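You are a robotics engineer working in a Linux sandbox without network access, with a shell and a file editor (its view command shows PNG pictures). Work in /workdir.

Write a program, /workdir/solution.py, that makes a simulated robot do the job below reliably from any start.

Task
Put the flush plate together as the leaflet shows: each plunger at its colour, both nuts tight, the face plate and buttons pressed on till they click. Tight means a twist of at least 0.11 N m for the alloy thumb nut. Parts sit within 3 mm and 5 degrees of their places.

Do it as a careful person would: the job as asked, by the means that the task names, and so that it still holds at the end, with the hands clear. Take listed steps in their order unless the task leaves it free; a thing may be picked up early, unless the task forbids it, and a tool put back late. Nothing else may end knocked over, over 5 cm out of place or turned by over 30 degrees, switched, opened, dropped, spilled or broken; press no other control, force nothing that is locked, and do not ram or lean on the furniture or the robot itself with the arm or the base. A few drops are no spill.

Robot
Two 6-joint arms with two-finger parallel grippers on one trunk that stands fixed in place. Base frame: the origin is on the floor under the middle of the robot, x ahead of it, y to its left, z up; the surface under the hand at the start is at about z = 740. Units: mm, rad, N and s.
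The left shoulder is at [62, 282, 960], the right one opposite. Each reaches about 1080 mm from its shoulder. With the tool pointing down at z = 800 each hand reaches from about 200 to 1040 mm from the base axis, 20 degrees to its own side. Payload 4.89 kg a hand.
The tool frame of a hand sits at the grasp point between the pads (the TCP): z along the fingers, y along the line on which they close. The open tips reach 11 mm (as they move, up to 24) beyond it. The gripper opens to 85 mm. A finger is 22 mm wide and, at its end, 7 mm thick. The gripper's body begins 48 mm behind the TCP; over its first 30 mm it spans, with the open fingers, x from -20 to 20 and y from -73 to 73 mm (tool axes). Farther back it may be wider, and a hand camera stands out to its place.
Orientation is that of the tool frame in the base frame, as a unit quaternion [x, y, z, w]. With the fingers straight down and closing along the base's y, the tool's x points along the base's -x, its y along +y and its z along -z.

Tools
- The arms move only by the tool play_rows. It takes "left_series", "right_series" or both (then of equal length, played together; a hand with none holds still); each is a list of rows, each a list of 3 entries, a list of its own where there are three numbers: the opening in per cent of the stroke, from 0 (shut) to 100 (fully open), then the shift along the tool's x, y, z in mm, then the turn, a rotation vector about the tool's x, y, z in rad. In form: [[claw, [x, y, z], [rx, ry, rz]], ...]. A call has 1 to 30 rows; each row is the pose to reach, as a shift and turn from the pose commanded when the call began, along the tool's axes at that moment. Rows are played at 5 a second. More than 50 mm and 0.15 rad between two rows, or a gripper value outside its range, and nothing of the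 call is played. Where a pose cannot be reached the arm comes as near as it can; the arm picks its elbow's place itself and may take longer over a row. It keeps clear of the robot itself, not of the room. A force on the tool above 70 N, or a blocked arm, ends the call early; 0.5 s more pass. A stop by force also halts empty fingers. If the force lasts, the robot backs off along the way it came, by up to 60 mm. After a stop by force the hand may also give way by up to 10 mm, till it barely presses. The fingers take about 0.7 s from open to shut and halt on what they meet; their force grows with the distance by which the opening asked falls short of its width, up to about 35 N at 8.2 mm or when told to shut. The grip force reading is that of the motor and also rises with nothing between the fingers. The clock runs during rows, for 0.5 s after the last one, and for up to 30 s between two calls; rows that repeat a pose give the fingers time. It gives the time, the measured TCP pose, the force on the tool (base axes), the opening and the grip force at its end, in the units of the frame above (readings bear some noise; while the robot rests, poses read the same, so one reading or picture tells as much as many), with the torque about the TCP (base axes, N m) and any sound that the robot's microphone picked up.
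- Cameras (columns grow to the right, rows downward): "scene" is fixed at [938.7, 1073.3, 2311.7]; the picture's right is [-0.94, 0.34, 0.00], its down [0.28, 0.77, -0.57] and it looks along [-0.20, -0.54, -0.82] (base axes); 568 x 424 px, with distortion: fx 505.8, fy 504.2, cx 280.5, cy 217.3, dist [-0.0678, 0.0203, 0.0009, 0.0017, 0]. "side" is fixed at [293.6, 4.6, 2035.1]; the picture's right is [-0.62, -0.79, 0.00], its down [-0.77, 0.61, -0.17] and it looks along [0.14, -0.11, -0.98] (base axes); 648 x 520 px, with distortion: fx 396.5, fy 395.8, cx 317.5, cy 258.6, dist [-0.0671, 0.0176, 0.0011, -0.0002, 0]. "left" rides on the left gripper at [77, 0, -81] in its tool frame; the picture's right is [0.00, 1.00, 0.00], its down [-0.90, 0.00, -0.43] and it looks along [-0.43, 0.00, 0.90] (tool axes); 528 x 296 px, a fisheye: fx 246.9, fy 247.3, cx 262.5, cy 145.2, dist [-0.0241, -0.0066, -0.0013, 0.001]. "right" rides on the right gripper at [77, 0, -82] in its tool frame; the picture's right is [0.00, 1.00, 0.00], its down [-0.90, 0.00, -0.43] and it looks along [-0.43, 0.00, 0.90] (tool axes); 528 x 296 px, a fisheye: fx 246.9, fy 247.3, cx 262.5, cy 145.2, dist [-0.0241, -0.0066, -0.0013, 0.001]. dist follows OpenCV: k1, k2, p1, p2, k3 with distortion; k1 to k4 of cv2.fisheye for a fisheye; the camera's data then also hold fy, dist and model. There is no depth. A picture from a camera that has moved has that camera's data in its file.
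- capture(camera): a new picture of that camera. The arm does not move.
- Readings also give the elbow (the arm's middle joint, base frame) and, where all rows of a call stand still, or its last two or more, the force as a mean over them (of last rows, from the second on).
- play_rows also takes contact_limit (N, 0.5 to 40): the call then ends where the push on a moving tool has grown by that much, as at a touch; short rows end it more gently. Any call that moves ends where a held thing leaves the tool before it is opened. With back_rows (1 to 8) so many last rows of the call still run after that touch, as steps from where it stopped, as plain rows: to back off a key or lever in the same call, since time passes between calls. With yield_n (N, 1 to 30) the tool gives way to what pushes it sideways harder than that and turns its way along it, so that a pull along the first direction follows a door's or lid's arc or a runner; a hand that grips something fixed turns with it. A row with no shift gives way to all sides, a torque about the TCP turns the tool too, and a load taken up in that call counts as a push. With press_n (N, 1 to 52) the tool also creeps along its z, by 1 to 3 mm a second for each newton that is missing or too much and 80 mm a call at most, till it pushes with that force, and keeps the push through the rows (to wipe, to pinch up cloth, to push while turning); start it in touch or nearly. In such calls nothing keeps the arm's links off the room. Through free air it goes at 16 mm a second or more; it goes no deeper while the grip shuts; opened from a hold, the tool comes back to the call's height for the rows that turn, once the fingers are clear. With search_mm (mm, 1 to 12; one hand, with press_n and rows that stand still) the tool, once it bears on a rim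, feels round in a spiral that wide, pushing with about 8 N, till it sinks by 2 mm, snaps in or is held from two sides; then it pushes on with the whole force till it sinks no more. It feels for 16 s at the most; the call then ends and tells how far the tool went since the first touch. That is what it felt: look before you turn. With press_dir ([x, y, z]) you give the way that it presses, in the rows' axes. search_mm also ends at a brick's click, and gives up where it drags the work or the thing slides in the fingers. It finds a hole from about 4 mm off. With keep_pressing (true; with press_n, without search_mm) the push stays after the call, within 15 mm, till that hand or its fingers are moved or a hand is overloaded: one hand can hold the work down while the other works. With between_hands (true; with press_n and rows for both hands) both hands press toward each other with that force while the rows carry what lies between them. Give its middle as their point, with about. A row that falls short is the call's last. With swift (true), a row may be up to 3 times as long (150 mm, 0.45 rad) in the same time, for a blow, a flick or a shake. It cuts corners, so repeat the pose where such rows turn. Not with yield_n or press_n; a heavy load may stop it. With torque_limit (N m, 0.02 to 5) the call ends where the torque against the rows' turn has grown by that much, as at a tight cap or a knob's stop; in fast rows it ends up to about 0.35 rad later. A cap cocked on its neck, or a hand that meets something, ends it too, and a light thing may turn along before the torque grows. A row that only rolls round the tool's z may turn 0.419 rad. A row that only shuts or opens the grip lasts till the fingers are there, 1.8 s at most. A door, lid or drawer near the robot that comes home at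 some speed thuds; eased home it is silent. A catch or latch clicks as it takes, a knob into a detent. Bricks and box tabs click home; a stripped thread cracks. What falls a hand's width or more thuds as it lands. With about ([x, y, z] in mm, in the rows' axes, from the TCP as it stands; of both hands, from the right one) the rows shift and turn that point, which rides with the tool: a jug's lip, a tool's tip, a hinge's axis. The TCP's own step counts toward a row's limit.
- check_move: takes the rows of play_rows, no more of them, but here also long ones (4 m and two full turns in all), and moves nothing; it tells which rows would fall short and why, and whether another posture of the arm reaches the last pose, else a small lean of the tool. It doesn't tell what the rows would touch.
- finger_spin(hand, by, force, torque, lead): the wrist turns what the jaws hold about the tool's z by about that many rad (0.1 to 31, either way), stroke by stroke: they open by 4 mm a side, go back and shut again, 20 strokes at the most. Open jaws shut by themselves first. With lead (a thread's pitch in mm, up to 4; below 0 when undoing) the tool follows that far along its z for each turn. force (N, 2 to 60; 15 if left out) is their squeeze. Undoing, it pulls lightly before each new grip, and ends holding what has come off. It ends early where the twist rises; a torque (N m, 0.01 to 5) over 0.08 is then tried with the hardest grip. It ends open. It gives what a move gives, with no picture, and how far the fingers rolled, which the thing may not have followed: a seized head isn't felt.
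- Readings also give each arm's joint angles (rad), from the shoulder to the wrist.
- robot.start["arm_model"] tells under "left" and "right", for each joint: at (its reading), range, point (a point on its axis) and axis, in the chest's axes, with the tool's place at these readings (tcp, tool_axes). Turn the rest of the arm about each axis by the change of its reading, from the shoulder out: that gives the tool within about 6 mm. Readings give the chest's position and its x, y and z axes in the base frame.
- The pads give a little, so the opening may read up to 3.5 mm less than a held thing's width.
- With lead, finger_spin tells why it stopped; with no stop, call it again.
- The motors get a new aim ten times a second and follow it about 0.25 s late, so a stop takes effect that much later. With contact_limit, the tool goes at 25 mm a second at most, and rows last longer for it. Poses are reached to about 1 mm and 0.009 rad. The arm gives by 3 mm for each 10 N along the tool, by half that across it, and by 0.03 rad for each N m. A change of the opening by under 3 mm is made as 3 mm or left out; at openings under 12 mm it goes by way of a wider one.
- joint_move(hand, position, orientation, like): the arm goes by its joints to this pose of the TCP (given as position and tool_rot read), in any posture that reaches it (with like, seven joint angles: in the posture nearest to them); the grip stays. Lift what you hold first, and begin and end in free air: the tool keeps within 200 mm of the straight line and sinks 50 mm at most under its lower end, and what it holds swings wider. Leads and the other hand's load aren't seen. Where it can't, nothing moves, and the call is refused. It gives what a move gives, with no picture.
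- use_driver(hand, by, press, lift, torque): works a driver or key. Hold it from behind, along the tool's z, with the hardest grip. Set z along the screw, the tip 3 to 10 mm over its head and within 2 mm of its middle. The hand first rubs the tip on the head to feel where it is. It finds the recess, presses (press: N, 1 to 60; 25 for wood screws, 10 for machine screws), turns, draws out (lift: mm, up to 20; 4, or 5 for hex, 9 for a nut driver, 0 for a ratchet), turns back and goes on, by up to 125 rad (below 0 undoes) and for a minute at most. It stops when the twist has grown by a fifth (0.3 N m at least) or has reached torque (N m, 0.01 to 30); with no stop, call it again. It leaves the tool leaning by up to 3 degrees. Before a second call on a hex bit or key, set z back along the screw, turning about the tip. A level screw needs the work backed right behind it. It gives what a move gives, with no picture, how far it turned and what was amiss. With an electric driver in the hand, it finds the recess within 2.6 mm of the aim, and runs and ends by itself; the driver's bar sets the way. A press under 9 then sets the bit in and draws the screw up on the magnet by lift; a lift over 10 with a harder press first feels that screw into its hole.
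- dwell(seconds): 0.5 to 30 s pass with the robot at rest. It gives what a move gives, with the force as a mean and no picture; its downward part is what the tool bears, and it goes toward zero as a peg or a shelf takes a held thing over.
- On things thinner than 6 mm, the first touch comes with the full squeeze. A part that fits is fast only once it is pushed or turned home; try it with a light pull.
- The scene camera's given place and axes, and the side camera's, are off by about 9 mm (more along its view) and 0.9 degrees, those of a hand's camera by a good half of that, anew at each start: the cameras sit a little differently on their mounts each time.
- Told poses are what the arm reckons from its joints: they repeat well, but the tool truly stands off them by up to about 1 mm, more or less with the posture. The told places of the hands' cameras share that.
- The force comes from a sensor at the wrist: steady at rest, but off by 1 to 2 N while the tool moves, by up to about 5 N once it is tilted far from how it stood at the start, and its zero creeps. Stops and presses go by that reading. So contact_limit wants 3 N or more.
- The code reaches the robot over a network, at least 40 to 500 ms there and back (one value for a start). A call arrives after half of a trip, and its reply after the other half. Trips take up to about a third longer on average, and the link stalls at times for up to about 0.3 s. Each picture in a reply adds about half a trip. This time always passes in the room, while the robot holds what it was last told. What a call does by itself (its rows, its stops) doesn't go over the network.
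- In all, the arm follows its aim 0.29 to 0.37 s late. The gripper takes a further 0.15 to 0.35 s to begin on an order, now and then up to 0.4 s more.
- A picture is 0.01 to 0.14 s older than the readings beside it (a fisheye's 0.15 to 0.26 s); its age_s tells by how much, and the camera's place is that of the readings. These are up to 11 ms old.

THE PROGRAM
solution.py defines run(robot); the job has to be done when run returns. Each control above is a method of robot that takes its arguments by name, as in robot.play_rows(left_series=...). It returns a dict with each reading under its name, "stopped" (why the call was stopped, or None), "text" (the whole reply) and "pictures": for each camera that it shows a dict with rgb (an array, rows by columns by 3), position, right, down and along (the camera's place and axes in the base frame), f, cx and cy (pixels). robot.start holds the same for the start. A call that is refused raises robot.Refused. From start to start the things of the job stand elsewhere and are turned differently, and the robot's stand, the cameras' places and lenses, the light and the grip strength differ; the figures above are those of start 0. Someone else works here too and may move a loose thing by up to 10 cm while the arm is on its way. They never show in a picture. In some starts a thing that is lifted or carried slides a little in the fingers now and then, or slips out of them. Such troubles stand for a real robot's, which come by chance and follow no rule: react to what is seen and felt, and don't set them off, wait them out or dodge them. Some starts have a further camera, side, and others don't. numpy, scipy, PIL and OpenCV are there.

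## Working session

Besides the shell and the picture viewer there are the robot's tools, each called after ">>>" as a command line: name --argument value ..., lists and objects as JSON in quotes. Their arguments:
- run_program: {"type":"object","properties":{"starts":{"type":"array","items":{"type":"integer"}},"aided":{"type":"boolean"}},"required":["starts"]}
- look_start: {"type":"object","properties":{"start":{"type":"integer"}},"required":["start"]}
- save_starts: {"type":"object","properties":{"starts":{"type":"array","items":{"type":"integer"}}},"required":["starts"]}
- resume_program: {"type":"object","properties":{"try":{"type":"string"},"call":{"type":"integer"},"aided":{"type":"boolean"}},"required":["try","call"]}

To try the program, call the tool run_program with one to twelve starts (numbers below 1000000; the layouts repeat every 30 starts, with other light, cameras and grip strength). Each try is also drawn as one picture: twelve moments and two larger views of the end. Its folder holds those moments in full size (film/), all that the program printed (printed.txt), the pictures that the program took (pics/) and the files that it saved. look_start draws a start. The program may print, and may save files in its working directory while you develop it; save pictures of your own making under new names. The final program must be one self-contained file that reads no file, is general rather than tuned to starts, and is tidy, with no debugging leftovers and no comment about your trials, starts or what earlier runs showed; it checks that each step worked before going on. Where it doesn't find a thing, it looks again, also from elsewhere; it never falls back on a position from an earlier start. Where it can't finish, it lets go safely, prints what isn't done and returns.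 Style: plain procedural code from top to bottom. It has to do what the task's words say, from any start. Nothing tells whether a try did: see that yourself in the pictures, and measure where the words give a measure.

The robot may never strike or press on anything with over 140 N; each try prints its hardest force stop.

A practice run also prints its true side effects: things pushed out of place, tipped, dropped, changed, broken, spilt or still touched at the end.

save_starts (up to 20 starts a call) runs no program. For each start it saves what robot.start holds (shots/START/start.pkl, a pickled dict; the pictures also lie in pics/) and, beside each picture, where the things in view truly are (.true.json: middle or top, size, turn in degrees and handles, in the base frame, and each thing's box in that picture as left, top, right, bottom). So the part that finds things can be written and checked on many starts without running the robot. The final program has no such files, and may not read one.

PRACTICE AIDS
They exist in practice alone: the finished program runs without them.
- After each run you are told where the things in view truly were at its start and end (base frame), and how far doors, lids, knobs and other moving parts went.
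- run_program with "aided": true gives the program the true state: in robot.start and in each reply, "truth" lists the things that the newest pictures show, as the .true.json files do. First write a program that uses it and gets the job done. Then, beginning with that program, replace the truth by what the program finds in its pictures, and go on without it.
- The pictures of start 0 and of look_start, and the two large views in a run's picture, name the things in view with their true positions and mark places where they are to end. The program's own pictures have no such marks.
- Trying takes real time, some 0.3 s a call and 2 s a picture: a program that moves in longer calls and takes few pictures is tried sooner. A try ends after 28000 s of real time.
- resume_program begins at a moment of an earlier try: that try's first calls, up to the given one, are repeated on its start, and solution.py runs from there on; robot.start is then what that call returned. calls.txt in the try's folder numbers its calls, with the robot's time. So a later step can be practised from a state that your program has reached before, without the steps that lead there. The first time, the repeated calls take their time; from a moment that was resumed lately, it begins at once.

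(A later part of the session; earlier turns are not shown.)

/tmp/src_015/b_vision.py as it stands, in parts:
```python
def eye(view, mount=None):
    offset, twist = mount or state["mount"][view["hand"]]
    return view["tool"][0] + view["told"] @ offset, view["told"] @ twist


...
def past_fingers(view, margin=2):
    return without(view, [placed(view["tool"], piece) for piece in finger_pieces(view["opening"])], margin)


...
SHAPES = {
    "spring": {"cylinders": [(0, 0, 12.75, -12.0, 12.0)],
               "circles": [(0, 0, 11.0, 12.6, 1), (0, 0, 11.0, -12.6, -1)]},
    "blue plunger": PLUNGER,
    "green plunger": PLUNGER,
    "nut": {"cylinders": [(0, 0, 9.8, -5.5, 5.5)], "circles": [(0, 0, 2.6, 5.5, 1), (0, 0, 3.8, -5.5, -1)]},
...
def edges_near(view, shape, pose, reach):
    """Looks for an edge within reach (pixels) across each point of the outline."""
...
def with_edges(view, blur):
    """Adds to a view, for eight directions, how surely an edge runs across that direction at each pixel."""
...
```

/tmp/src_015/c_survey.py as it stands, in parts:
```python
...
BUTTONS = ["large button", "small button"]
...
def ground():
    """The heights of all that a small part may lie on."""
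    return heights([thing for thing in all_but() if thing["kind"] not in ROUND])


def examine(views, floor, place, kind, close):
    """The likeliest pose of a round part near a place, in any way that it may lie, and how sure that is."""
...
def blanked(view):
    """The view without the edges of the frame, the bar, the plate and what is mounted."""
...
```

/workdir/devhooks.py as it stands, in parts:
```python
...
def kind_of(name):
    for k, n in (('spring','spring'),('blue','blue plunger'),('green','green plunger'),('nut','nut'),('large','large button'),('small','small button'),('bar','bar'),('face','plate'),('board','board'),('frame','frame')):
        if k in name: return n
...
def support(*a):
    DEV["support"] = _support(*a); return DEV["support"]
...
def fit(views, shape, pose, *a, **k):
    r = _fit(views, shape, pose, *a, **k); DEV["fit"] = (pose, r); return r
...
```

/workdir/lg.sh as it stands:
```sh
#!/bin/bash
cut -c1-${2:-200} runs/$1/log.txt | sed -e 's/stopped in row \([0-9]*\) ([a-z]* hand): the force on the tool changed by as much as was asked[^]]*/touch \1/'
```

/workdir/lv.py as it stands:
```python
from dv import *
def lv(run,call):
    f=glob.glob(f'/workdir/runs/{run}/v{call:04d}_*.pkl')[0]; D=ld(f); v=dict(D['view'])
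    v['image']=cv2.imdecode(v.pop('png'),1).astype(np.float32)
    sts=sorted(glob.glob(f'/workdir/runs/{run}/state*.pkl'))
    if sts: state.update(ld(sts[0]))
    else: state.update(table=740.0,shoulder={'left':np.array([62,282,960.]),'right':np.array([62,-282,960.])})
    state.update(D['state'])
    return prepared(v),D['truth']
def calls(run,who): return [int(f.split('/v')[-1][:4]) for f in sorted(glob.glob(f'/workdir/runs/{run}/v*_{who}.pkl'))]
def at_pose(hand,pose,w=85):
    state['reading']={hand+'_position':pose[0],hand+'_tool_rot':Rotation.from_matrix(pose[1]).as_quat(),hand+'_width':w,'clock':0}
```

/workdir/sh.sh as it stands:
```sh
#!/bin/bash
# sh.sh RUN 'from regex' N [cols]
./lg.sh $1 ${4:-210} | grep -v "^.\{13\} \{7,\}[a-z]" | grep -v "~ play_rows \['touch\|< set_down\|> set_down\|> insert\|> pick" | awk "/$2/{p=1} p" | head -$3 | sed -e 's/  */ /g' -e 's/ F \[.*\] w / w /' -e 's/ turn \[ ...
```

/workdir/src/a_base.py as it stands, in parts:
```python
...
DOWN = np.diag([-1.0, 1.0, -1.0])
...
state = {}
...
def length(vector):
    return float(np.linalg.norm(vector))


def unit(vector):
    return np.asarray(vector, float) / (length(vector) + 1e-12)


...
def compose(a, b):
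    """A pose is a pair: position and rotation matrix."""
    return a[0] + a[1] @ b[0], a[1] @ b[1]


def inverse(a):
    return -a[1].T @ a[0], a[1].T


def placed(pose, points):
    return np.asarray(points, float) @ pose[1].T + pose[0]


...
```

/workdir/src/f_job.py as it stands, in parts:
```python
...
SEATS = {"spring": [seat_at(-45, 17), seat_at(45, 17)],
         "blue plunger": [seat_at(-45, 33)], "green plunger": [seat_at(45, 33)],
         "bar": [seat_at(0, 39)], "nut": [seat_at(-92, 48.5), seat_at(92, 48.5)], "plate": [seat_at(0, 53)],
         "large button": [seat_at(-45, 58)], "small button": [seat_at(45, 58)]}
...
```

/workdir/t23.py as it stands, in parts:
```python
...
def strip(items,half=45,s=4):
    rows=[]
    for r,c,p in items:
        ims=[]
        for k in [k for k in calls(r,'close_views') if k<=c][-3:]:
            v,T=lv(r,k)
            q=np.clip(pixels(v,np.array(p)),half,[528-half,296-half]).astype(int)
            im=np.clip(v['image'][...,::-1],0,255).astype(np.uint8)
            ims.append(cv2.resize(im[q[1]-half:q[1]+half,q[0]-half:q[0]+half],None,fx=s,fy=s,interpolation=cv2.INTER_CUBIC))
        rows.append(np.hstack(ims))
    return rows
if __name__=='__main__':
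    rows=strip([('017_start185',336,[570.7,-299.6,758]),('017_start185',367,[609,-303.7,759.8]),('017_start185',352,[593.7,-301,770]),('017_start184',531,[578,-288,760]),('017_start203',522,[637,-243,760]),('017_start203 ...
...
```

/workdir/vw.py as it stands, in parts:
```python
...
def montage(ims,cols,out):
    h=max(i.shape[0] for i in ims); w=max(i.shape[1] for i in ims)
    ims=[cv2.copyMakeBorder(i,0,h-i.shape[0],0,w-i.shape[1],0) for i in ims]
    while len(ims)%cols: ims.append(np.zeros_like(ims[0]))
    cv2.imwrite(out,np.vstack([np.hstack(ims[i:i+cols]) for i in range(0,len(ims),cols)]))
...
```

View /workdir/v/a.png

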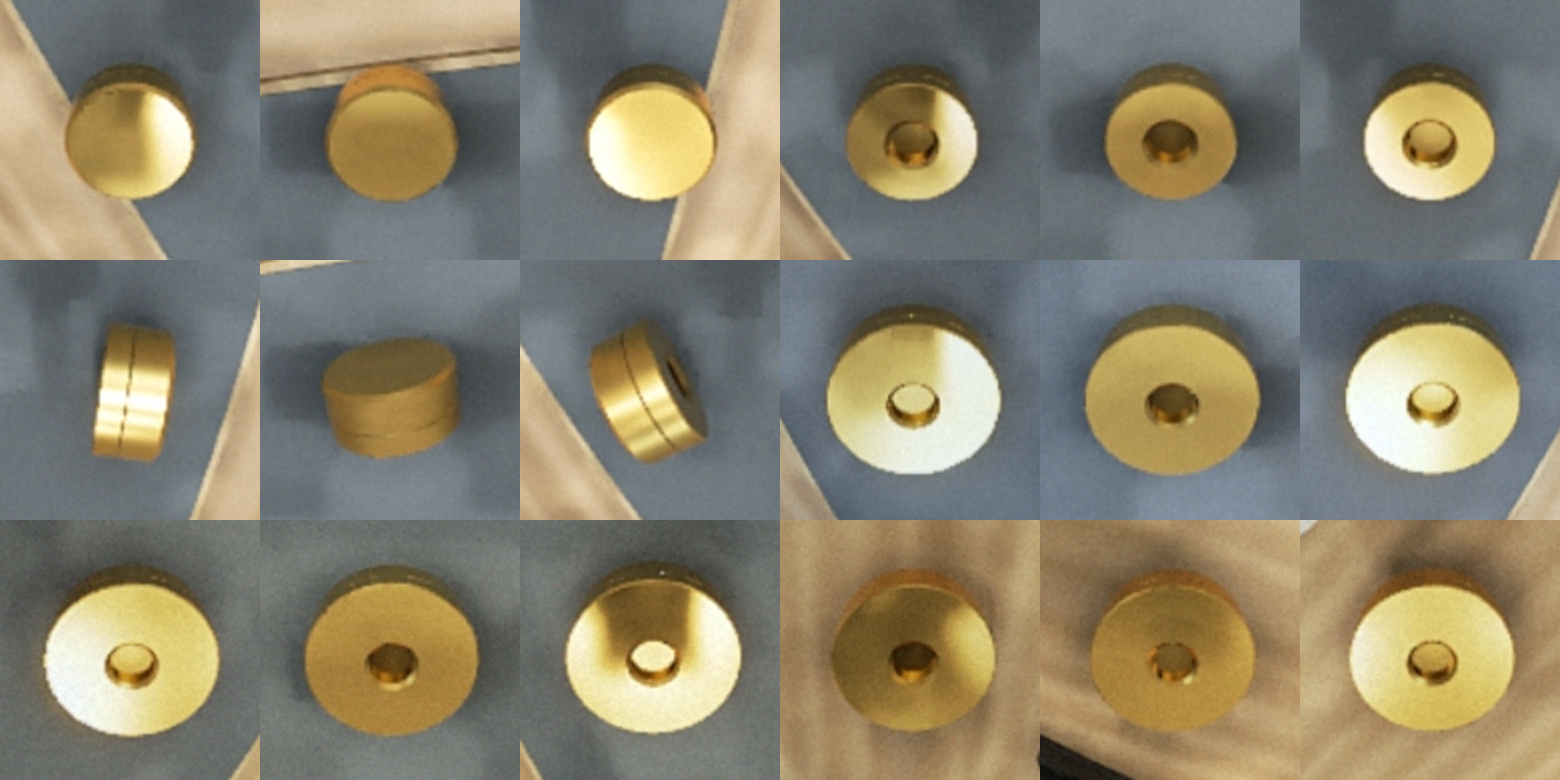

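```bash
cd /workdir; cat > t24.py <<'EOF'
from lv import *
import re,dv
def cases(pat):
    for f in sorted(glob.glob('runs/01[3457]*/log.txt')):
        r=f.split('/')[1]
        for l in open(f):
            m=re.search(r'c(\d+) +< inspect (%s) \[(.*?)\] tilt ([\d.]+).*est-true \[(.*?)\] tilt (\d+) yaw (-?\d+)'%pat,l)
            if m and length([float(x) for x in m.group(5).split()])<4: yield r,int(m.group(1)),m.group(2),np.array([float(x) for x in m.group(3).split()]),float(m.group(4)),int(m.group(6)),int(m.group(7))
def evidence(views,shape,pose):
    found=[edges_near(v,shape,pose,2.0)[3:] for v in views if any(f*unit(placed(inverse(pose),eye(v)[0])-[x,y,z])[2]>0.25 for x,y,r,z,f in shape['circles'])]
    if not found: return 0,0
    s,o=(np.concatenate(p) for p in zip(*found)); return round(float(np.sum(s*np.exp(-o**2/1.5))/(len(o)+5)),2),len(o)
if __name__=='__main__':
  out=[]; n=0
  for r,c,kind,p,t,tt,yaw in cases('nut|large button|small button'):
    n+=1
    if tt<5 and n%4: continue
    V=[blanked(past_fingers(lv(r,k)[0])) for k in [k for k in calls(r,'close_views') if k<=c][-3:]]
    V=[with_edges(v,2.0 if kind in BUTTONS else 1.2) for v in V]
    if tt<5 or tt>175: pose=fit(V,SHAPES[kind],(p,np.eye(3)),[1,1,1,0,0,0])
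    else: pose=examine(V,ground(),p[:2],kind,True)[1]
    out.append((r,c,kind,pose,tt,yaw))
  pickle.dump(out,open('v/wayup.pkl','wb')); print(len(out))
EOF
time python3 t24.py
```

```text
131
real	1m15.539s
user	1m14.701s
sys	0m0.824s
```

```bash
cd /workdir; cat > t25.py <<'EOF'
from t24 import *
H={'nut':{'circles':[(0,0,2.6,5.5,1),(0,0,3.8,-5.5,-1)]},'large button':{'circles':[(0,0,8.0,-9.5,-1)]}}; H['small button']=H['large button']
res={}
for r,c,kind,pose,tt,yaw in ld('v/wayup.pkl'):
    V=[blanked(past_fingers(lv(r,k)[0])) for k in [k for k in calls(r,'close_views') if k<=c][-3:]]
    up,down=sorted([pose,(pose[0],pose[1]@DOWN)],key=tilt)
    a,b=evidence(V,H[kind],up),evidence(V,H[kind],down)
    if tt<30 or tt>175: res.setdefault((kind=='nut',tt>90),[]).append((a[0],b[0]))
    else: print(r,c,kind,tt,yaw,'axis',up[1][:,2].round(2),'head',round(np.degrees(np.arctan2(up[1][1,2],up[1][0,2]))),a,b)
for k,v in res.items(): print(k,len(v),'up',np.percentile(np.array(v)[:,0],[0,10,50,90,100]),'down',np.percentile(np.array(v)[:,1],[0,10,50,90,100]),'diff',np.percentile(np.diff(v),[0,10,50,90,100]))
EOF
python3 t25.py; for r in 014_start136 014_start139 014_start142 014_start149 015_start171 013_start9; do echo $r; grep "inspect nut" runs/$r/log.txt | sed -e 's/  */ /g' -e 's/{[^}]*}//' | cut -c1-150; done
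```

```text
014_start136 187 nut 90 98 axis [0.99 0.14 0.02] head 8 (0.4, 16) (0.71, 16)
014_start139 170 nut 90 -179 axis [-0.04  1.    0.01] head 92 (0.66, 32) (0.47, 32)
014_start142 233 nut 90 2 axis [-0.05  1.    0.01] head 93 (0.62, 32) (0.35, 32)
014_start149 233 nut 90 -89 axis [1.   0.02 0.02] head 1 (0.58, 32) (0.68, 32)
015_start153 314 nut 41 -32 axis [-0.01 -0.53  0.85] head -91 (0.71, 48) (0.09, 48)
015_start154 318 nut 90 -13 axis [0.27 0.96 0.01] head 74 (0.55, 32) (0.66, 32)
015_start171 200 nut 90 4 axis [ 0.04 -1.    0.01] head -88 (0.55, 32) (0.5, 32)
015_start174 225 nut 30 -65 axis [-0.44 -0.02  0.9 ] head -178 (0.81, 48) (0.18, 48)
015_start175 472 nut 43 17 axis [-0.05 -0.63  0.77] head -94 (0.81, 48) (0.23, 48)
017_start183 210 nut 41 -32 axis [-0.01 -0.61  0.79] head -91 (0.84, 48) (0.23, 48)
017_start183 304 nut 90 -54 axis [0.82 0.58 0.01] head 35 (0.72, 16) (0.47, 16)
017_start183 319 nut 90 -55 axis [0.81 0.59 0.02] head 36 (0.71, 16) (0.43, 16)
017_start184 516 large button 90 90 axis [1.   0.01 0.  ] head 0 (0.03, 28) (0, 0)
017_start184 602 large button 90 -127 axis [ 0.8 -0.6  0. ] head -37 (0.36, 28) (0.04, 28)
017_start185 208 nut 90 -23 axis [-0.39 -0.92  0.  ] head -113 (0.4, 32) (0.68, 32)
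017_start185 250 nut 31 -157 axis [0.07 0.45 0.89] head 81 (0.77, 48) (0.17, 48)
017_start185 352 small button 90 -82 axis [0.99 0.14 0.  ] head 8 (0.04, 28) (0, 0)
017_start187 336 nut 42 62 axis [-0.63  0.01  0.78] head 179 (0.82, 48) (0.27, 48)
017_start199 270 nut 90 -179 axis [-0.03  1.    0.  ] head 92 (0.51, 32) (0.58, 32)
017_start203 506 large button 90 -45 axis [-0.7  -0.71  0.01] head -134 (0.46, 28) (0.07, 28)
017_start203 593 large button 90 52 axis [ 0.79 -0.62  0.01] head -38 (0.37, 28) (0.06, 28)
017_start203 609 large button 90 75 axis [-0.96  0.26  0.  ] head 165 (0.05, 28) (0.46, 28)
(False, False) 31 up [0. 0. 0. 0. 0.] down [0.02 0.02 0.03 0.06 0.1 ] diff [0.02 0.02 0.03 0.06 0.1 ]
(True, False) 35 up [0.62 0.78 0.83 0.86 0.87] down [0.04 0.05 0.1  0.17 0.26] diff [-0.78 -0.75 -0.72 -0.66 -0.55]
(True, True) 29 up [0.52 0.52 0.59 0.63 0.66] down [0.42 0.44 0.5  0.52 0.57] diff [-0.21 -0.2  -0.11  0.    0.05]
(False, True) 14 up [0. 0. 0. 0. 0.] down [0.35 0.36 0.4  0.45 0.46] diff [0.35 0.36 0.4  0.45 0.46]
014_start136
 314.8 c163 < inspect nut [663.3 207.6 754.9] tilt 0.0 yaw 0.0  [est-true [ 0.3 -0.4 0.9] tilt 0 yaw -90] 
 518.6 c187 < inspect nut [605.1 390. 750.6] tilt 91.9 yaw -175.9  [est-true [0.1 0. 0.6] tilt 90 yaw 98] 
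 549.7 c202 < inspect nut [579.8 389.5 746.2] tilt 0.0 yaw -0.0  [est-true [-0.2 -0.5 1.2] tilt 0 yaw -42] 
014_start139
 258.9 c146 < inspect nut [551.6 264. 754.2] tilt 0.0 yaw 0.1  [est-true [-0.4 -0. 0.2] tilt 0 yaw -20] 
 450.2 c170 < inspect nut [525.8 486.6 748.8] tilt 84.0 yaw 3.2  [est-true [-0.2 0.6 -1.2] tilt 90 yaw -179] 
 482.6 c187 < inspect nut [462.2 485.3 744.7] tilt 0.0 yaw -0.1  [est-true [ 0.2 0.3 -0.3] tilt 0 yaw -47] 
014_start142
 380.1 c209 < inspect nut [462.4 158.9 745.7] tilt 0.0 yaw -0.1  [est-true [-0.6 -0.1 0.7] tilt 0 yaw -8] 
 576.6 c233 < inspect nut [556.8 449.2 750. ] tilt 89.3 yaw 2.8  [est-true [-0.2 0.2 0. ] tilt 90 yaw 2] 
 605.6 c248 < inspect nut [546. 481.7 745.9] tilt 0.0 yaw 0.1  [est-true [-1. -0.3 0.9] tilt 0 yaw 178] 
014_start149
 281.8 c143 < inspect nut [719.2 355.1 754.6] tilt 0.0 yaw 0.1  [est-true [0.2 0.1 0.6] tilt 0 yaw -91] 
 603.9 c233 < inspect nut [663.8 504.8 749.4] tilt 88.8 yaw 0.5  [est-true [-0.2 0.8 -0.6] tilt 90 yaw -89] 
 634.2 c248 < inspect nut [635.3 477.3 745.2] tilt 0.0 yaw -0.0  [est-true [-1.7 -2.7 -4.8] tilt 150 yaw -20] 
015_start171
 395.4 c176 < inspect nut [582.4 384.7 744.7] tilt 0.0 yaw 0.1  [est-true [-0.6 0.7 -0.3] tilt 0 yaw -79] 
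 600.1 c200 < inspect nut [650. 253.7 748.8] tilt 89.5 yaw 2.5  [est-true [-0. 0.7 -1.2] tilt 90 yaw 4] 
 635.4 c215 < inspect nut [579.9 248.4 745. ] tilt 0.0 yaw 0.0  [est-true [-0.1 0.4 0. ] tilt 0 yaw -55] 
 735.7 c256 < inspect nut [634.2 218.3 744.7] tilt 0.0 yaw -0.1  [est-true [ 0.2 0.3 -0.3] tilt 0 yaw -137] 
 769.5 c272 < inspect nut [579.6 244. 744.9] tilt 0.0 yaw 0.0  [est-true [-0.4 1. -0.1] tilt 0 yaw -179] 
013_start9
```

```bash
cd /workdir; cat > t25.py <<'EOF'
from t24 import *
res={}
for r,c,kind,pose,tt,yaw in ld('v/wayup.pkl'):
    V=[blanked(past_fingers(lv(r,k)[0])) for k in [k for k in calls(r,'close_views') if k<=c][-3:]]
    up,down=sorted([pose,(pose[0],pose[1]@DOWN)],key=tilt)
    R=np.arange(2.4,4.3,0.2) if kind=='nut' else np.arange(6.8,9.1,0.2)
    z=-5.5 if kind=='nut' else -9.5
    if tt<50 or tt>175: res.setdefault((kind=='nut',tt>90),[]).append([evidence(V,{'circles':[(0,0,x,z,-1)]},down)[0] for x in R])
    elif kind=='nut':
        print(r,c,[ [evidence(V,{'circles':[(0,0,x,z,-1)]},p)[0] for x in (2.4,2.8,3.2,3.6,4.0)] for p in (up,down)])
for k,v in res.items(): print(k,len(v)); print(np.percentile(np.array(v),[0,50,100],axis=0))
EOF
python3 t25.py
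```

```text
014_start136 187 [[0.69, 0.71, 0.62, 0.48, 0.33], [0, 0, 0, 0, 0]]
014_start139 170 [[0.48, 0.52, 0.57, 0.57, 0.54], [0.64, 0.57, 0.5, 0.38, 0.27]]
014_start142 233 [[0.3, 0.26, 0.31, 0.46, 0.5], [0.55, 0.65, 0.6, 0.44, 0.28]]
014_start149 233 [[0.68, 0.68, 0.62, 0.52, 0.4], [0.55, 0.56, 0.55, 0.53, 0.47]]
015_start154 318 [[0.66, 0.65, 0.54, 0.4, 0.28], [0.58, 0.66, 0.65, 0.56, 0.43]]
015_start171 200 [[0.5, 0.51, 0.51, 0.47, 0.39], [0.49, 0.57, 0.55, 0.43, 0.31]]
017_start183 304 [[0, 0, 0, 0, 0], [0.71, 0.72, 0.65, 0.53, 0.41]]
017_start183 319 [[0, 0, 0, 0, 0], [0.69, 0.7, 0.63, 0.5, 0.37]]
017_start185 208 [[0.69, 0.72, 0.63, 0.48, 0.33], [0.24, 0.36, 0.45, 0.47, 0.44]]
017_start199 270 [[0.61, 0.57, 0.54, 0.5, 0.47], [0.38, 0.43, 0.51, 0.43, 0.35]]
(False, False) 31
[[0.02 0.01 0.01 0.01 0.01 0.01 0.02 0.02 0.02 0.02 0.02 0.02]
 [0.04 0.04 0.04 0.04 0.03 0.03 0.03 0.04 0.04 0.04 0.04 0.04]
 [0.09 0.1  0.11 0.1  0.1  0.1  0.1  0.1  0.08 0.08 0.1  0.09]]
(True, False) 41
[[0.5  0.62 0.58 0.45 0.31 0.19 0.1  0.04 0.01 0.  ]
 [0.83 0.83 0.76 0.62 0.46 0.32 0.2  0.11 0.06 0.03]
 [0.87 0.87 0.85 0.78 0.65 0.51 0.38 0.27 0.19 0.14]]
(True, True) 29
[[0.41 0.52 0.59 0.63 0.63 0.58 0.5  0.42 0.34 0.24]
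 [0.5  0.59 0.66 0.7  0.71 0.68 0.59 0.5  0.4  0.3 ]
 [0.57 0.66 0.74 0.79 0.77 0.72 0.65 0.57 0.46 0.35]]
(False, True) 14
[[0.39 0.39 0.37 0.3  0.26 0.31 0.35 0.4  0.47 0.55 0.59 0.58]
 [0.47 0.46 0.46 0.41 0.39 0.37 0.4  0.44 0.52 0.59 0.64 0.64]
 [0.55 0.54 0.49 0.46 0.44 0.43 0.46 0.56 0.66 0.73 0.78 0.78]]
```

```bash
cd /workdir; cat > t26.py <<'EOF'
from lv import *
import os
res={}
for d in sorted(glob.glob('runs/01[57]*')):
    r=d.split('/')[1]; cs=calls(r,'close_views')
    for i in range(len(cs)-2):
        if cs[i+2]-cs[i]>5: continue
        D=ld(glob.glob(f'{d}/v{cs[i]:04d}_*.pkl')[0]); fr=D['state']['frame']
        if length((D['view']['tool'][0]-fr[0])[:2])>90: continue
        V=[lv(r,k) for k in cs[i:i+3]]
        if max(length(v['tool'][0]-V[0][0]['tool'][0]) for v,_ in V)>5: continue
        T=V[-1][1]; V=[past_fingers(v) for v,_ in V]; n=len(state['mounted'])
        steps=[(k,s) for k,ss in SEATS.items() for s in ss]
        for j in (n-1,n):
            if not 0<=j<5: continue
            kind,seat=steps[j]; p=compose(state['frame'],seat)
            if length((p[0]-V[0]['tool'][0])[:2])>70: continue
            q=fit(V,SHAPES[kind],p,[1,1,1,0.02,0.02,0.01]); s=support(V,SHAPES[kind],q)
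            there=any(kind_of(t['name'])==kind and length(t['centre']-p[0])<4 and (t['tilt']<8 or t['tilt']>172) for t in T)
            print(r,cs[i],kind,j<n,there,round(s,2),round(length(q[0]-p[0]),1))
EOF
python3 t26.py | sort -k3,3 -k5,5 | head -70
```

```text
015_start162 309 bar False False 0.24 0.9
015_start162 337 bar False False 0.24 0.8
015_start162 365 bar False False 0.24 0.5
015_start162 393 bar False False 0.24 0.2
015_start162 421 bar False False 0.24 0.5
015_start162 449 bar False False 0.25 1.1
015_start162 477 bar False False 0.24 1.2
015_start162 505 bar False False 0.24 0.4
015_start162 533 bar False False 0.24 0.5
015_start162 561 bar False False 0.25 0.9
015_start162 589 bar False False 0.25 1.4
015_start162 617 bar False False 0.24 1.5
015_start162 645 bar False False 0.25 0.8
015_start162 673 bar False False 0.24 1.2
015_start162 701 bar False False 0.25 0.7
015_start162 729 bar False False 0.23 0.4
015_start162 757 bar False False 0.25 1.1
015_start162 785 bar False False 0.25 0.6
015_start162 813 bar False False 0.25 0.8
015_start170 246 bar False False 0.24 1.6
015_start170 274 bar False False 0.22 0.8
015_start170 302 bar False False 0.23 1.0
015_start170 330 bar False False 0.24 1.1
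015_start170 358 bar False False 0.24 1.2
015_start170 386 bar False False 0.24 1.0
015_start170 414 bar False False 0.23 1.2
015_start170 442 bar False False 0.23 1.3
015_start170 470 bar False False 0.24 1.1
015_start170 498 bar False False 0.22 1.8
015_start170 526 bar False False 0.22 0.9
015_start170 554 bar False False 0.23 1.5
015_start170 582 bar False False 0.23 1.5
015_start170 610 bar False False 0.24 0.8
015_start170 638 bar False False 0.23 1.1
015_start170 666 bar False False 0.24 1.5
015_start170 694 bar False False 0.24 1.2
015_start170 722 bar False False 0.23 1.4
015_start170 750 bar False False 0.23 1.3
015_start175 392 bar False False 0.24 1.3
015_start175 428 bar False False 0.24 1.3
015_start176 288 bar False False 0.22 0.7
015_start176 316 bar False False 0.22 1.0
015_start176 344 bar False False 0.22 0.8
015_start176 372 bar False False 0.2 0.7
015_start176 400 bar False False 0.22 0.4
015_start176 428 bar False False 0.23 0.8
015_start176 456 bar False False 0.23 0.6
015_start176 484 bar False False 0.24 0.9
015_start176 512 bar False False 0.21 1.0
015_start176 540 bar False False 0.24 1.1
015_start176 568 bar False False 0.22 0.4
015_start176 596 bar False False 0.21 1.2
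015_start176 624 bar False False 0.22 0.9
015_start176 652 bar False False 0.23 0.5
015_start176 680 bar False False 0.23 0.8
015_start176 708 bar False False 0.22 1.1
015_start176 736 bar False False 0.22 0.7
015_start176 764 bar False False 0.22 1.0
015_start176 792 bar False False 0.22 1.3
017_start185 149 bar False False 0.26 1.3
017_start190 165 bar False False 0.32 2.7
017_start197 323 bar False False 0.33 1.7
017_start197 335 bar False False 0.14 1.9
017_start197 363 bar False False 0.31 2.1
017_start199 225 bar False False 0.26 0.7
017_start207 273 bar False False 0.27 0.6
015_start168 279 bar True True 0.79 1.2
015_start160 171 blue plunger False False 0.28 0.7
015_start170 153 blue plunger False False 0.33 1.2
015_start175 159 blue plunger False False 0.32 1.0
```

```bash
cd /workdir; ./sh.sh 017_start207 'INJECTED DROP spring' 30 190 | grep -v "lower gap\|seen_in_hand True\|fix_frame True" | head -30; echo; ./sh.sh 017_start184 'mount ..small' 200 190 | grep -v "lower gap\|seen_in_hand True\|fix_frame True" | head -70
```

```text
 106.7 c60 INJECTED DROP spring offset [0. 0. 4.] [([536.0, 183.0, 753.0], 90, array([ -37., -298., 13.])), ([754.0, -25.0, 758.0], 90, array([-69., 2., 18.]))]
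 106.7 c60 < lose spring 
 108.4 c61 < insert False 
 108.4 c61 > came_to_its_seat 
 118.5 c65 < came_to_its_seat True 
 118.5 c65 < mount True 
 118.5 c65 > mount ('spring', array([45., 0., 17.]))
 118.5 c65 > came_to_its_seat 
 127.5 c68 < came_to_its_seat False 
 127.5 c68 > survey None
 152.8 c85 < take_stock leaflet [ 900. -308. 116.] cpu 18
 180.6 c92 < inspect spring [535.5 182.6 753.2] tilt 89.0 yaw -0.0 {'spring': 0.45, 'nut': 0.49, 'holder': 0.33} [est-true [-0.5 -0.4 0.2] tilt 90 yaw 92] 
 180.6 c92 < best_plan 1 price 1.89 lean 45 end -44 width 26.4 take 45 direct None 
 194.2 c97 < pick True w 26.4 support 0.45 shift [0.5, -0.33, 0.4] turn [-0.0, -0.0, 0.0] 
 212.3 c107 < inspect spring [521.5 184. 753. ] tilt 0.0 yaw -0.0 {'spring': 0.57, 'nut': 0.48, 'holder': 0.38} [est-true [-0.5 -1. -0. ] tilt 180 yaw 68] 
 212.3 c107 < best_plan 1 price 0.01 lean -0 end -0 width 26.4 take 45 direct True 
 224.4 c112 < pick True w 26.7 support 0.51 shift [-0.04, 0.24, 0.02] turn [-0.0, 0.0, 0.0] 
 231.8 c115 < insert True 
 234.5 c117 < mount True cpu 25
 234.5 c117 > mount ('blue plunger', array([-45., 0., 33.]))
 242.4 c123 < inspect blue plunger [716.5 361.4 771.5] tilt 0.0 yaw -0.0 {'blue plunger': 0.6} [est-true [-0.5 -0.6 -0.5] tilt 0 yaw -174] 

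 1802.2 c632 > mount ('small button', array([45., 0., 58.]))
 1812.8 c638 < inspect small button [ 522.4 -448.5 758.4] tilt 0.0 yaw -0.4 {'large button': 0.18, 'small button': 0.55} [est-true [ 0.4 0.5 -0.6] tilt 7 yaw 53] 
 1812.8 c638 < best_plan 1 price 0.03 lean 0 end 0 width 41.6 take 58 direct True 
 1825.9 c643 < pick True w 42.5 support 0.51 shift [-0.07, 0.22, -0.01] turn [-0.0, -0.0, 0.0] 
 1834.7 c647 INJECTED DROP small button offset [-22. -54. 24.] [([703.0, -9.0, 815.0], 18, array([-8., 7., 75.]))]
 1834.7 c647 < lose small button 
 1837.3 c648 < insert False 
 1837.3 c648 > came_to_its_seat 
 1849.5 c652 < came_to_its_seat False 
 1849.5 c652 > survey None
 1884.0 c670 < take_stock leaflet [ 840. -228. 200.] cpu 9
 1903.9 c676 < inspect small button [1012. -283.3 821.3] tilt 72.6 yaw 0.0 {'large button': 0.43, 'small button': 0.45} [est-true [ 309. -274.3 6.3] tilt 18 yaw 146] 
 1903.9 c676 < best_plan None 
 1903.9 c676 > make_room 
 1903.9 c676 < push_plan (np.float64(7.3), array([-60. , -24.9, 0. ]), '[1021.4 -279.4 868. ] tilt 134.2 yaw 22.5', array([-60.8, -25.2, 0. ])) 
 1931.9 c681 < make_room True 
 1942.0 c687 < inspect small button [ 964.8 -297. 765.1] tilt 72.6 yaw -0.0 {'large button': 0.12, 'small button': 0.13} [est-true [ 261.8 -288. -49.9] tilt 18 yaw 146] 
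 1942.0 c687 > survey None
 1977.7 c705 < take_stock leaflet [ 840. -228. 200.] cpu 12
 1977.7 c705 > survey None
 2024.8 c723 < take_stock leaflet [ 840. -228. 200.] cpu 10
 2024.8 c723 > survey None
 2068.0 c741 < take_stock leaflet [ 840. -228. 200.] cpu 6
 2085.6 c747 < inspect large button [1009.8 -279.5 830. ] tilt 72.7 yaw 0.1 {'large button': 0.41, 'small button': 0.33} [est-true [ 308.8 -233.5 32. ] tilt 0 yaw 17] 
 2085.6 c747 > survey None
 2123.1 c765 < take_stock leaflet [ 840. -228. 200.] cpu 8
 2123.1 c765 < mount False cpu 65
```

```bash
cd /workdir; cat > t27.py <<'EOF'
from lv import *
r='017_start184'
ims=[]
for k in [k for k in calls(r,'close_views') if k<=676][-3:]+[k for k in calls(r,'views_from_above') if 652<k<=670]:
    v,T=lv(r,k); ims.append(np.clip(v['image'][...,::-1],0,255).astype(np.uint8))
montage(ims,3,'v/a.png')
print([(t['name'],t['centre'],t['size']) for t in T])
EOF
python3 t27.py; python3 t26.py | grep -v " bar " | sort -k3,3 -k5,5 | awk '{print $3,$4,$5,$6,$7,$8}' | tr '\n' ';'
```

```text
[('mounting frame', [712.0, -2.0, 767.0], [232.0, 154.0, 55.0]), ('retaining bar', [712.0, -3.0, 779.0], [208.0, 32.0, 8.0]), ('return spring', [724.0, 41.0, 757.0], [27.0, 27.0, 26.0]), ('blue plunger', [701.0, -46.0, 773.0], [30.0, 30.0, 46.0]), ('return spring', [702.0, -46.0, 757.0], [27.0, 27.0, 26.0]), ('green plunger', [724.0, 41.0, 773.0], [30.0, 30.0, 46.0]), ('face plate', [712.0, -2.0, 793.0], [244.0, 165.0, 12.0]), ('alloy thumb nut', [690.0, -92.0, 788.0], [20.0, 19.0, 11.0]), ('large flush button', [701.0, -46.0, 798.0], [58.0, 58.0, 20.0]), ('alloy thumb nut', [735.0, 87.0, 788.0], [20.0, 19.0, 11.0]), ('small flush button', [703.0, -9.0, 815.0], [42.0, 42.0, 20.0]), ('flush plate fittings board', [667.0, -318.0, 744.0], [270.0, 300.0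, 9.0]), ('flush plate parts board', [668.0, 303.0, 755.0], [270.0, 300.0, 30.0])]
blue plunger False False 0.28 0.7;blue plunger False False 0.33 1.2;blue plunger False False 0.32 1.0;blue plunger False False 0.28 0.8;blue plunger True True 0.65 1.8;green plunger False False 0.26 0.9;green plunger False False 0.28 1.1;green plunger False False 0.27 2.0;green plunger False False 0.28 2.0;green plunger False False 0.27 1.9;green plunger False False 0.26 1.7;green plunger False False 0.28 1.6;green plunger False False 0.27 1.2;green plunger False False 0.28 2.2;green plunger False False 0.29 1.6;green plunger False False 0.25 1.5;green plunger False False 0.26 1.6;green plunger False False 0.29 1.3;green plunger False False 0.3 1.4;green plunger False False 0.29 1.3;green plunger False False 0.25 1.7;green plunger False False 0.34 1.0;green plunger True True 0.68 0.9;green plunger True True 0.65 1.1;green plunger True True 0.65 1.0;green plunger True True 0.66 1.0;green plunger True True 0.68 0.6;green plunger True True 0.67 1.2;green plunger True True 0.67 1.2;green plunger True True 0.68 0.9;green plunger True True 0.66 1.1;green plunger True True 0.68 1.0;green plunger True True 0.67 0.9;green plunger True True 0.68 1.0;green plunger True True 0.69 0.9;green plunger True True 0.66 0.9;green plunger True True 0.68 1.0;green plunger True True 0.67 0.9;green plunger True True 0.67 0.9;green plunger True True 0.66 1.1;green plunger True True 0.69 1.2;green plunger True True 0.7 1.9;green plunger True True 0.72 1.7;green plunger True True 0.71 0.9;green plunger True True 0.71 1.5;green plunger True True 0.71 1.9;green plunger True True 0.7 0.7;green plunger True True 0.7 1.2;green plunger True True 0.72 1.4;green plunger True True 0.73 1.0;green plunger True True 0.72 1.7;green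 plunger True True 0.71 1.4;green plunger True True 0.71 0.6;green plunger True True 0.72 1.6;green plunger True True 0.73 1.4;green plunger True True 0.72 0.6;green plunger True True 0.72 1.6;green plunger True True 0.72 1.6;green plunger True True 0.73 1.3;green plunger True True 0.71 1.6;green plunger True True 0.71 1.5;green plunger True True 0.73 0.4;green plunger True True 0.68 2.4;green plunger True True 0.74 1.0;green plunger True True 0.61 0.8;green plunger True False 0.15 0.7;green plunger True True 0.61 0.8;green plunger True True 0.68 0.7;green plunger True True 0.67 0.9;spring False False 0.17 0.5 ;spring False False 0.17 0.6 ;spring False False 0.19 0.4 ;spring False False 0.18 0.8 ;spring False False 0.18 0.5 ;spring False False 0.16 0.6 ;spring True True 0.5 1.2 ;spring True True 0.72 0.8 ;
```

View /workdir/v/a.png

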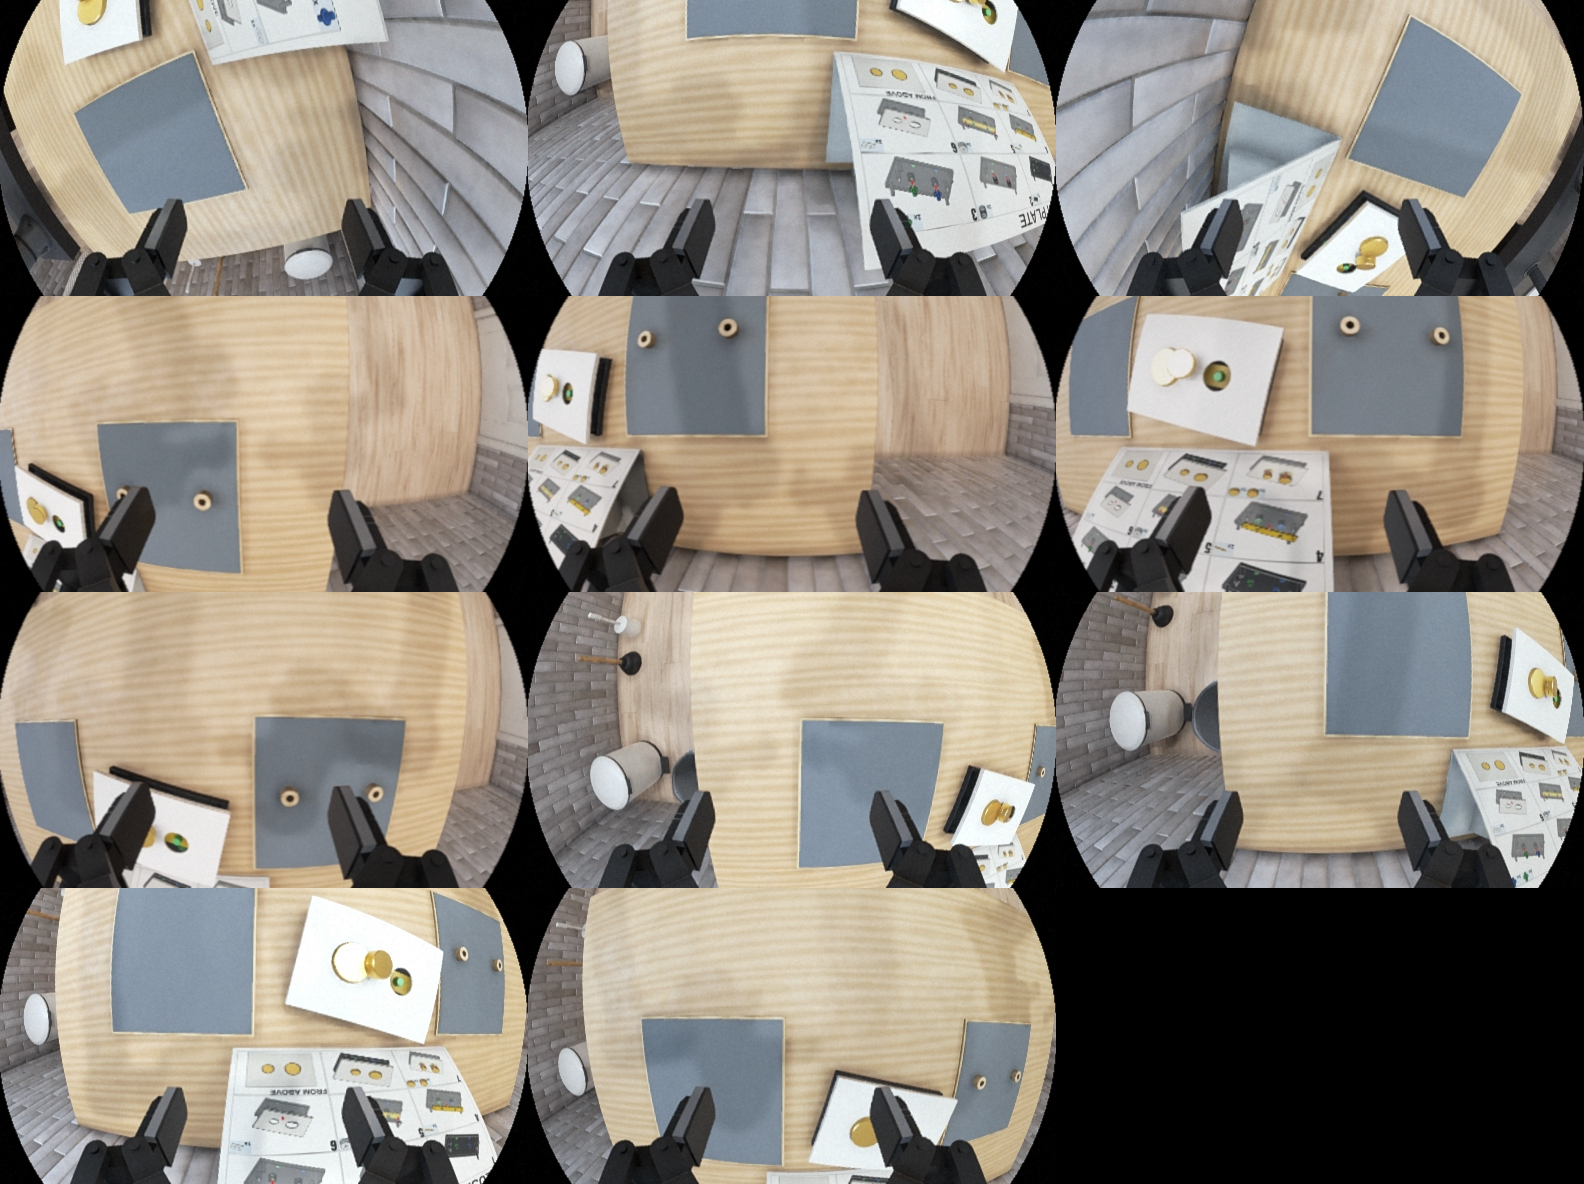

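```bash
cd /workdir; ./sh.sh 017_start197 'mount ..bar' 200 200 | grep -v "lower gap\|seen_in_hand True" | head -60
```

```text
 462.1 c233 > mount ('bar', array([ 0., 0., 39.]))
 469.4 c239 < inspect bar [768.7 246.1 753.2] tilt 0.0 yaw -67.0 {'bar': 0.72} [est-true [-0.3 0.1 0.2] tilt 0 yaw 113] 
 469.4 c239 < best_plan 1 price 0.33 lean -0 end 0 width 32.0 take 50 direct True 
 477.3 c244 < pick True w 32.0 support 0.91 shift [0.07, -0.1, 0.13] turn [0.0, 0.0, -0.02] 
 481.0 c246 ~ play_rows ['heard: thud'] {}
 483.9 c248 INJECTED DROP bar offset [ 30. 107. 37.] [([690.0, -24.0, 744.0], 0, array([ -51., -102., 4.]))]
 483.9 c248 < lose bar 
 485.7 c249 < insert False 
 485.7 c249 > came_to_its_seat 
 496.1 c253 < came_to_its_seat False 
 496.1 c253 > survey None
 520.7 c270 < fix_frame True support 0.61 shift [-0.28, -0.64, 0.0] turn [0.0, 0.0, -0.37] [ 661.8 -133.3 740. ] tilt 0.0 yaw -168.2 [est-true [-0.2 0.7 0. ] tilt 0 yaw -168] 
 520.7 c270 < take_stock leaflet [ 848. -284. 148.] cpu 16
 547.7 c277 < inspect bar [689.6 -24.3 743.8] tilt 0.0 yaw -166.8 {'bar': 0.67} [est-true [-0.4 -0.3 -0.2] tilt 0 yaw -167] 
 547.7 c277 < best_plan 1 price 3.54 lean 0 end -0 width 32.0 take 39.0 direct False 
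 555.4 c282 < pick True w 32.0 support 0.83 shift [-0.06, 0.38, 0.08] turn [-0.0, -0.0, 0.0] 
 569.8 c292 < inspect bar [707.9 -7.4 743.7] tilt 1.3 yaw -166.4 {'bar': 0.65} [est-true [-0.1 -0.4 -0.3] tilt 0 yaw -167] 
 569.8 c292 < best_plan 1 price 1.30 lean 0 end 0 width 32.0 take 39.0 direct True 
 578.4 c297 < pick True w 32.0 support 0.83 shift [-0.28, -0.4, 0.4] turn [-0.0, 0.0, -0.07] 
 578.4 c298 ~ play_rows ['stopped in row 8 (left hand): the held thing left the tool; the commanded pose is now the measured one'] {}
 580.8 c298 < travel FAILED False left goal [ 661.8 -133.3 828.1] tilt 179.9 yaw -168.2 at [ 662.2 -133.7 828.9] tilt 179.7 yaw -168.1 
 580.8 c298 < lose bar 
 582.3 c299 < insert False 
 582.3 c299 > came_to_its_seat 
 592.7 c303 < came_to_its_seat False 
 592.7 c303 > survey None
 616.8 c320 < fix_frame True support 0.63 shift [0.22, -0.04, 0.0] turn [0.0, 0.0, -0.12] [ 661.6 -133.3 740. ] tilt 0.0 yaw -168.4 [est-true [-0.4 0.7 0. ] tilt 0 yaw -168] 
 616.8 c320 < take_stock leaflet [ 848. -284. 148.] cpu 18
 646.5 c327 < inspect bar [ 668.8 -171.5 748.1] tilt 1.3 yaw -167.9 {'bar': 0.72} [est-true [-0.2 0.5 0.1] tilt 180 yaw -168] 
 646.5 c327 < best_plan 1 price 6.44 lean -4 end -4 width 32.0 take 50 direct True 
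 656.3 c333 < pick False w 50.5 support 0.91 shift [0.11, 0.16, -0.02] turn [0.0, 0.0, -0.06] 
 662.8 c339 < inspect bar [ 672.7 -186.2 748.3] tilt 0.0 yaw -168.0 {'bar': 0.71} [est-true [-0.3 -0.2 0.3] tilt 180 yaw -168] 
 662.8 c339 < best_plan None 
 662.8 c339 > make_room 
 662.8 c339 < make_room False 
 662.8 c339 > came_to_its_seat 
 675.0 c343 < came_to_its_seat False 
 675.0 c343 > survey None
 700.8 c360 < fix_frame False support 0.33 shift [-1.16, -0.69, 0.0] turn [0.0, 0.0, -0.05] [ 661.6 -133.3 740. ] tilt 0.0 yaw -168.4 [est-true [-3.4 13.7 0. ] tilt 0 yaw -168] 
 700.8 c360 < take_stock leaflet [ 848. -284. 148.] cpu 13
 727.1 c367 < inspect bar [ 672.7 -186.4 748.2] tilt 1.2 yaw 12.0 {'bar': 0.72} [est-true [-0.3 -0.4 0.2] tilt 180 yaw -168] 
 727.1 c367 < best_plan 1 price 5.40 lean -4 end -4 width 32.0 take 39.0 direct True 
 734.7 c372 < pick True w 32.0 support 0.91 shift [-0.23, 0.07, -0.08] turn [0.0, -0.0, -0.05] 
 736.5 c374 < fix_frame True support 0.71 shift [-0.15, 0.57, 0.0] turn [0.0, 0.0, 0.28] [ 665.1 -147.2 740. ] tilt 0.0 yaw -168.0 [est-true [ 0.1 -0.2 0. ] tilt 0 yaw -168] 
 740.7 c375 < insert True 
 743.4 c377 < mount True cpu 55
 743.4 c377 > mount ('nut', array([-92. , 0. , 48.5]))
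 751.5 c383 < inspect nut [456.2 126.6 745.7] tilt 0.0 yaw 0.0 {'spring': 0.16, 'nut': 0.73, 'holder': 0.17} [est-true [-0.8 0.6 0.7] tilt 0 yaw -56] 
 751.5 c383 < best_plan 1 price 0.03 lean 0 end 0 width 19.6 take 35 direct True 
 762.1 c388 < pick True w 19.1 support 0.65 shift [-0.18, -0.22, -0.01] turn [0.0, -0.0, -0.0] 
 764.7 c390 ~ play_rows ['heard: thud'] {}
 768.2 c392 INJECTED DROP nut offset [-86. 73. 37.] [([476.0, 283.0, 745.0], 0, array([ 96., -460., 5.])), ([669.0, -51.0, 745.0], 0, array([-24., -93., 5.]))]
 768.2 c392 < lose nut 
 769.9 c393 < insert False 
 769.9 c393 > came_to_its_seat 
 780.6 c397 < came_to_its_seat False 
 780.6 c397 > survey None
 804.9 c414 < fix_frame True support 0.61 shift [0.27, -0.39, 0.0] turn [0.0, 0.0, -0.3] [ 664.7 -146.8 740. ] tilt 0.0 yaw -168.3 [est-true [-0.3 0.2 0. ] tilt 0 yaw -168] 
 804.9 c414 < take_stock leaflet [ 848. -284. 148.] cpu 12
 830.2 c422 < inspect nut [669.1 -51.1 745.4] tilt 0.0 yaw -0.0 {'spring': 0.26, 'nut': 0.7, 'holder': 0.21} [est-true [ 0.1 -0.1 0.4] tilt 0 yaw -11] 
```

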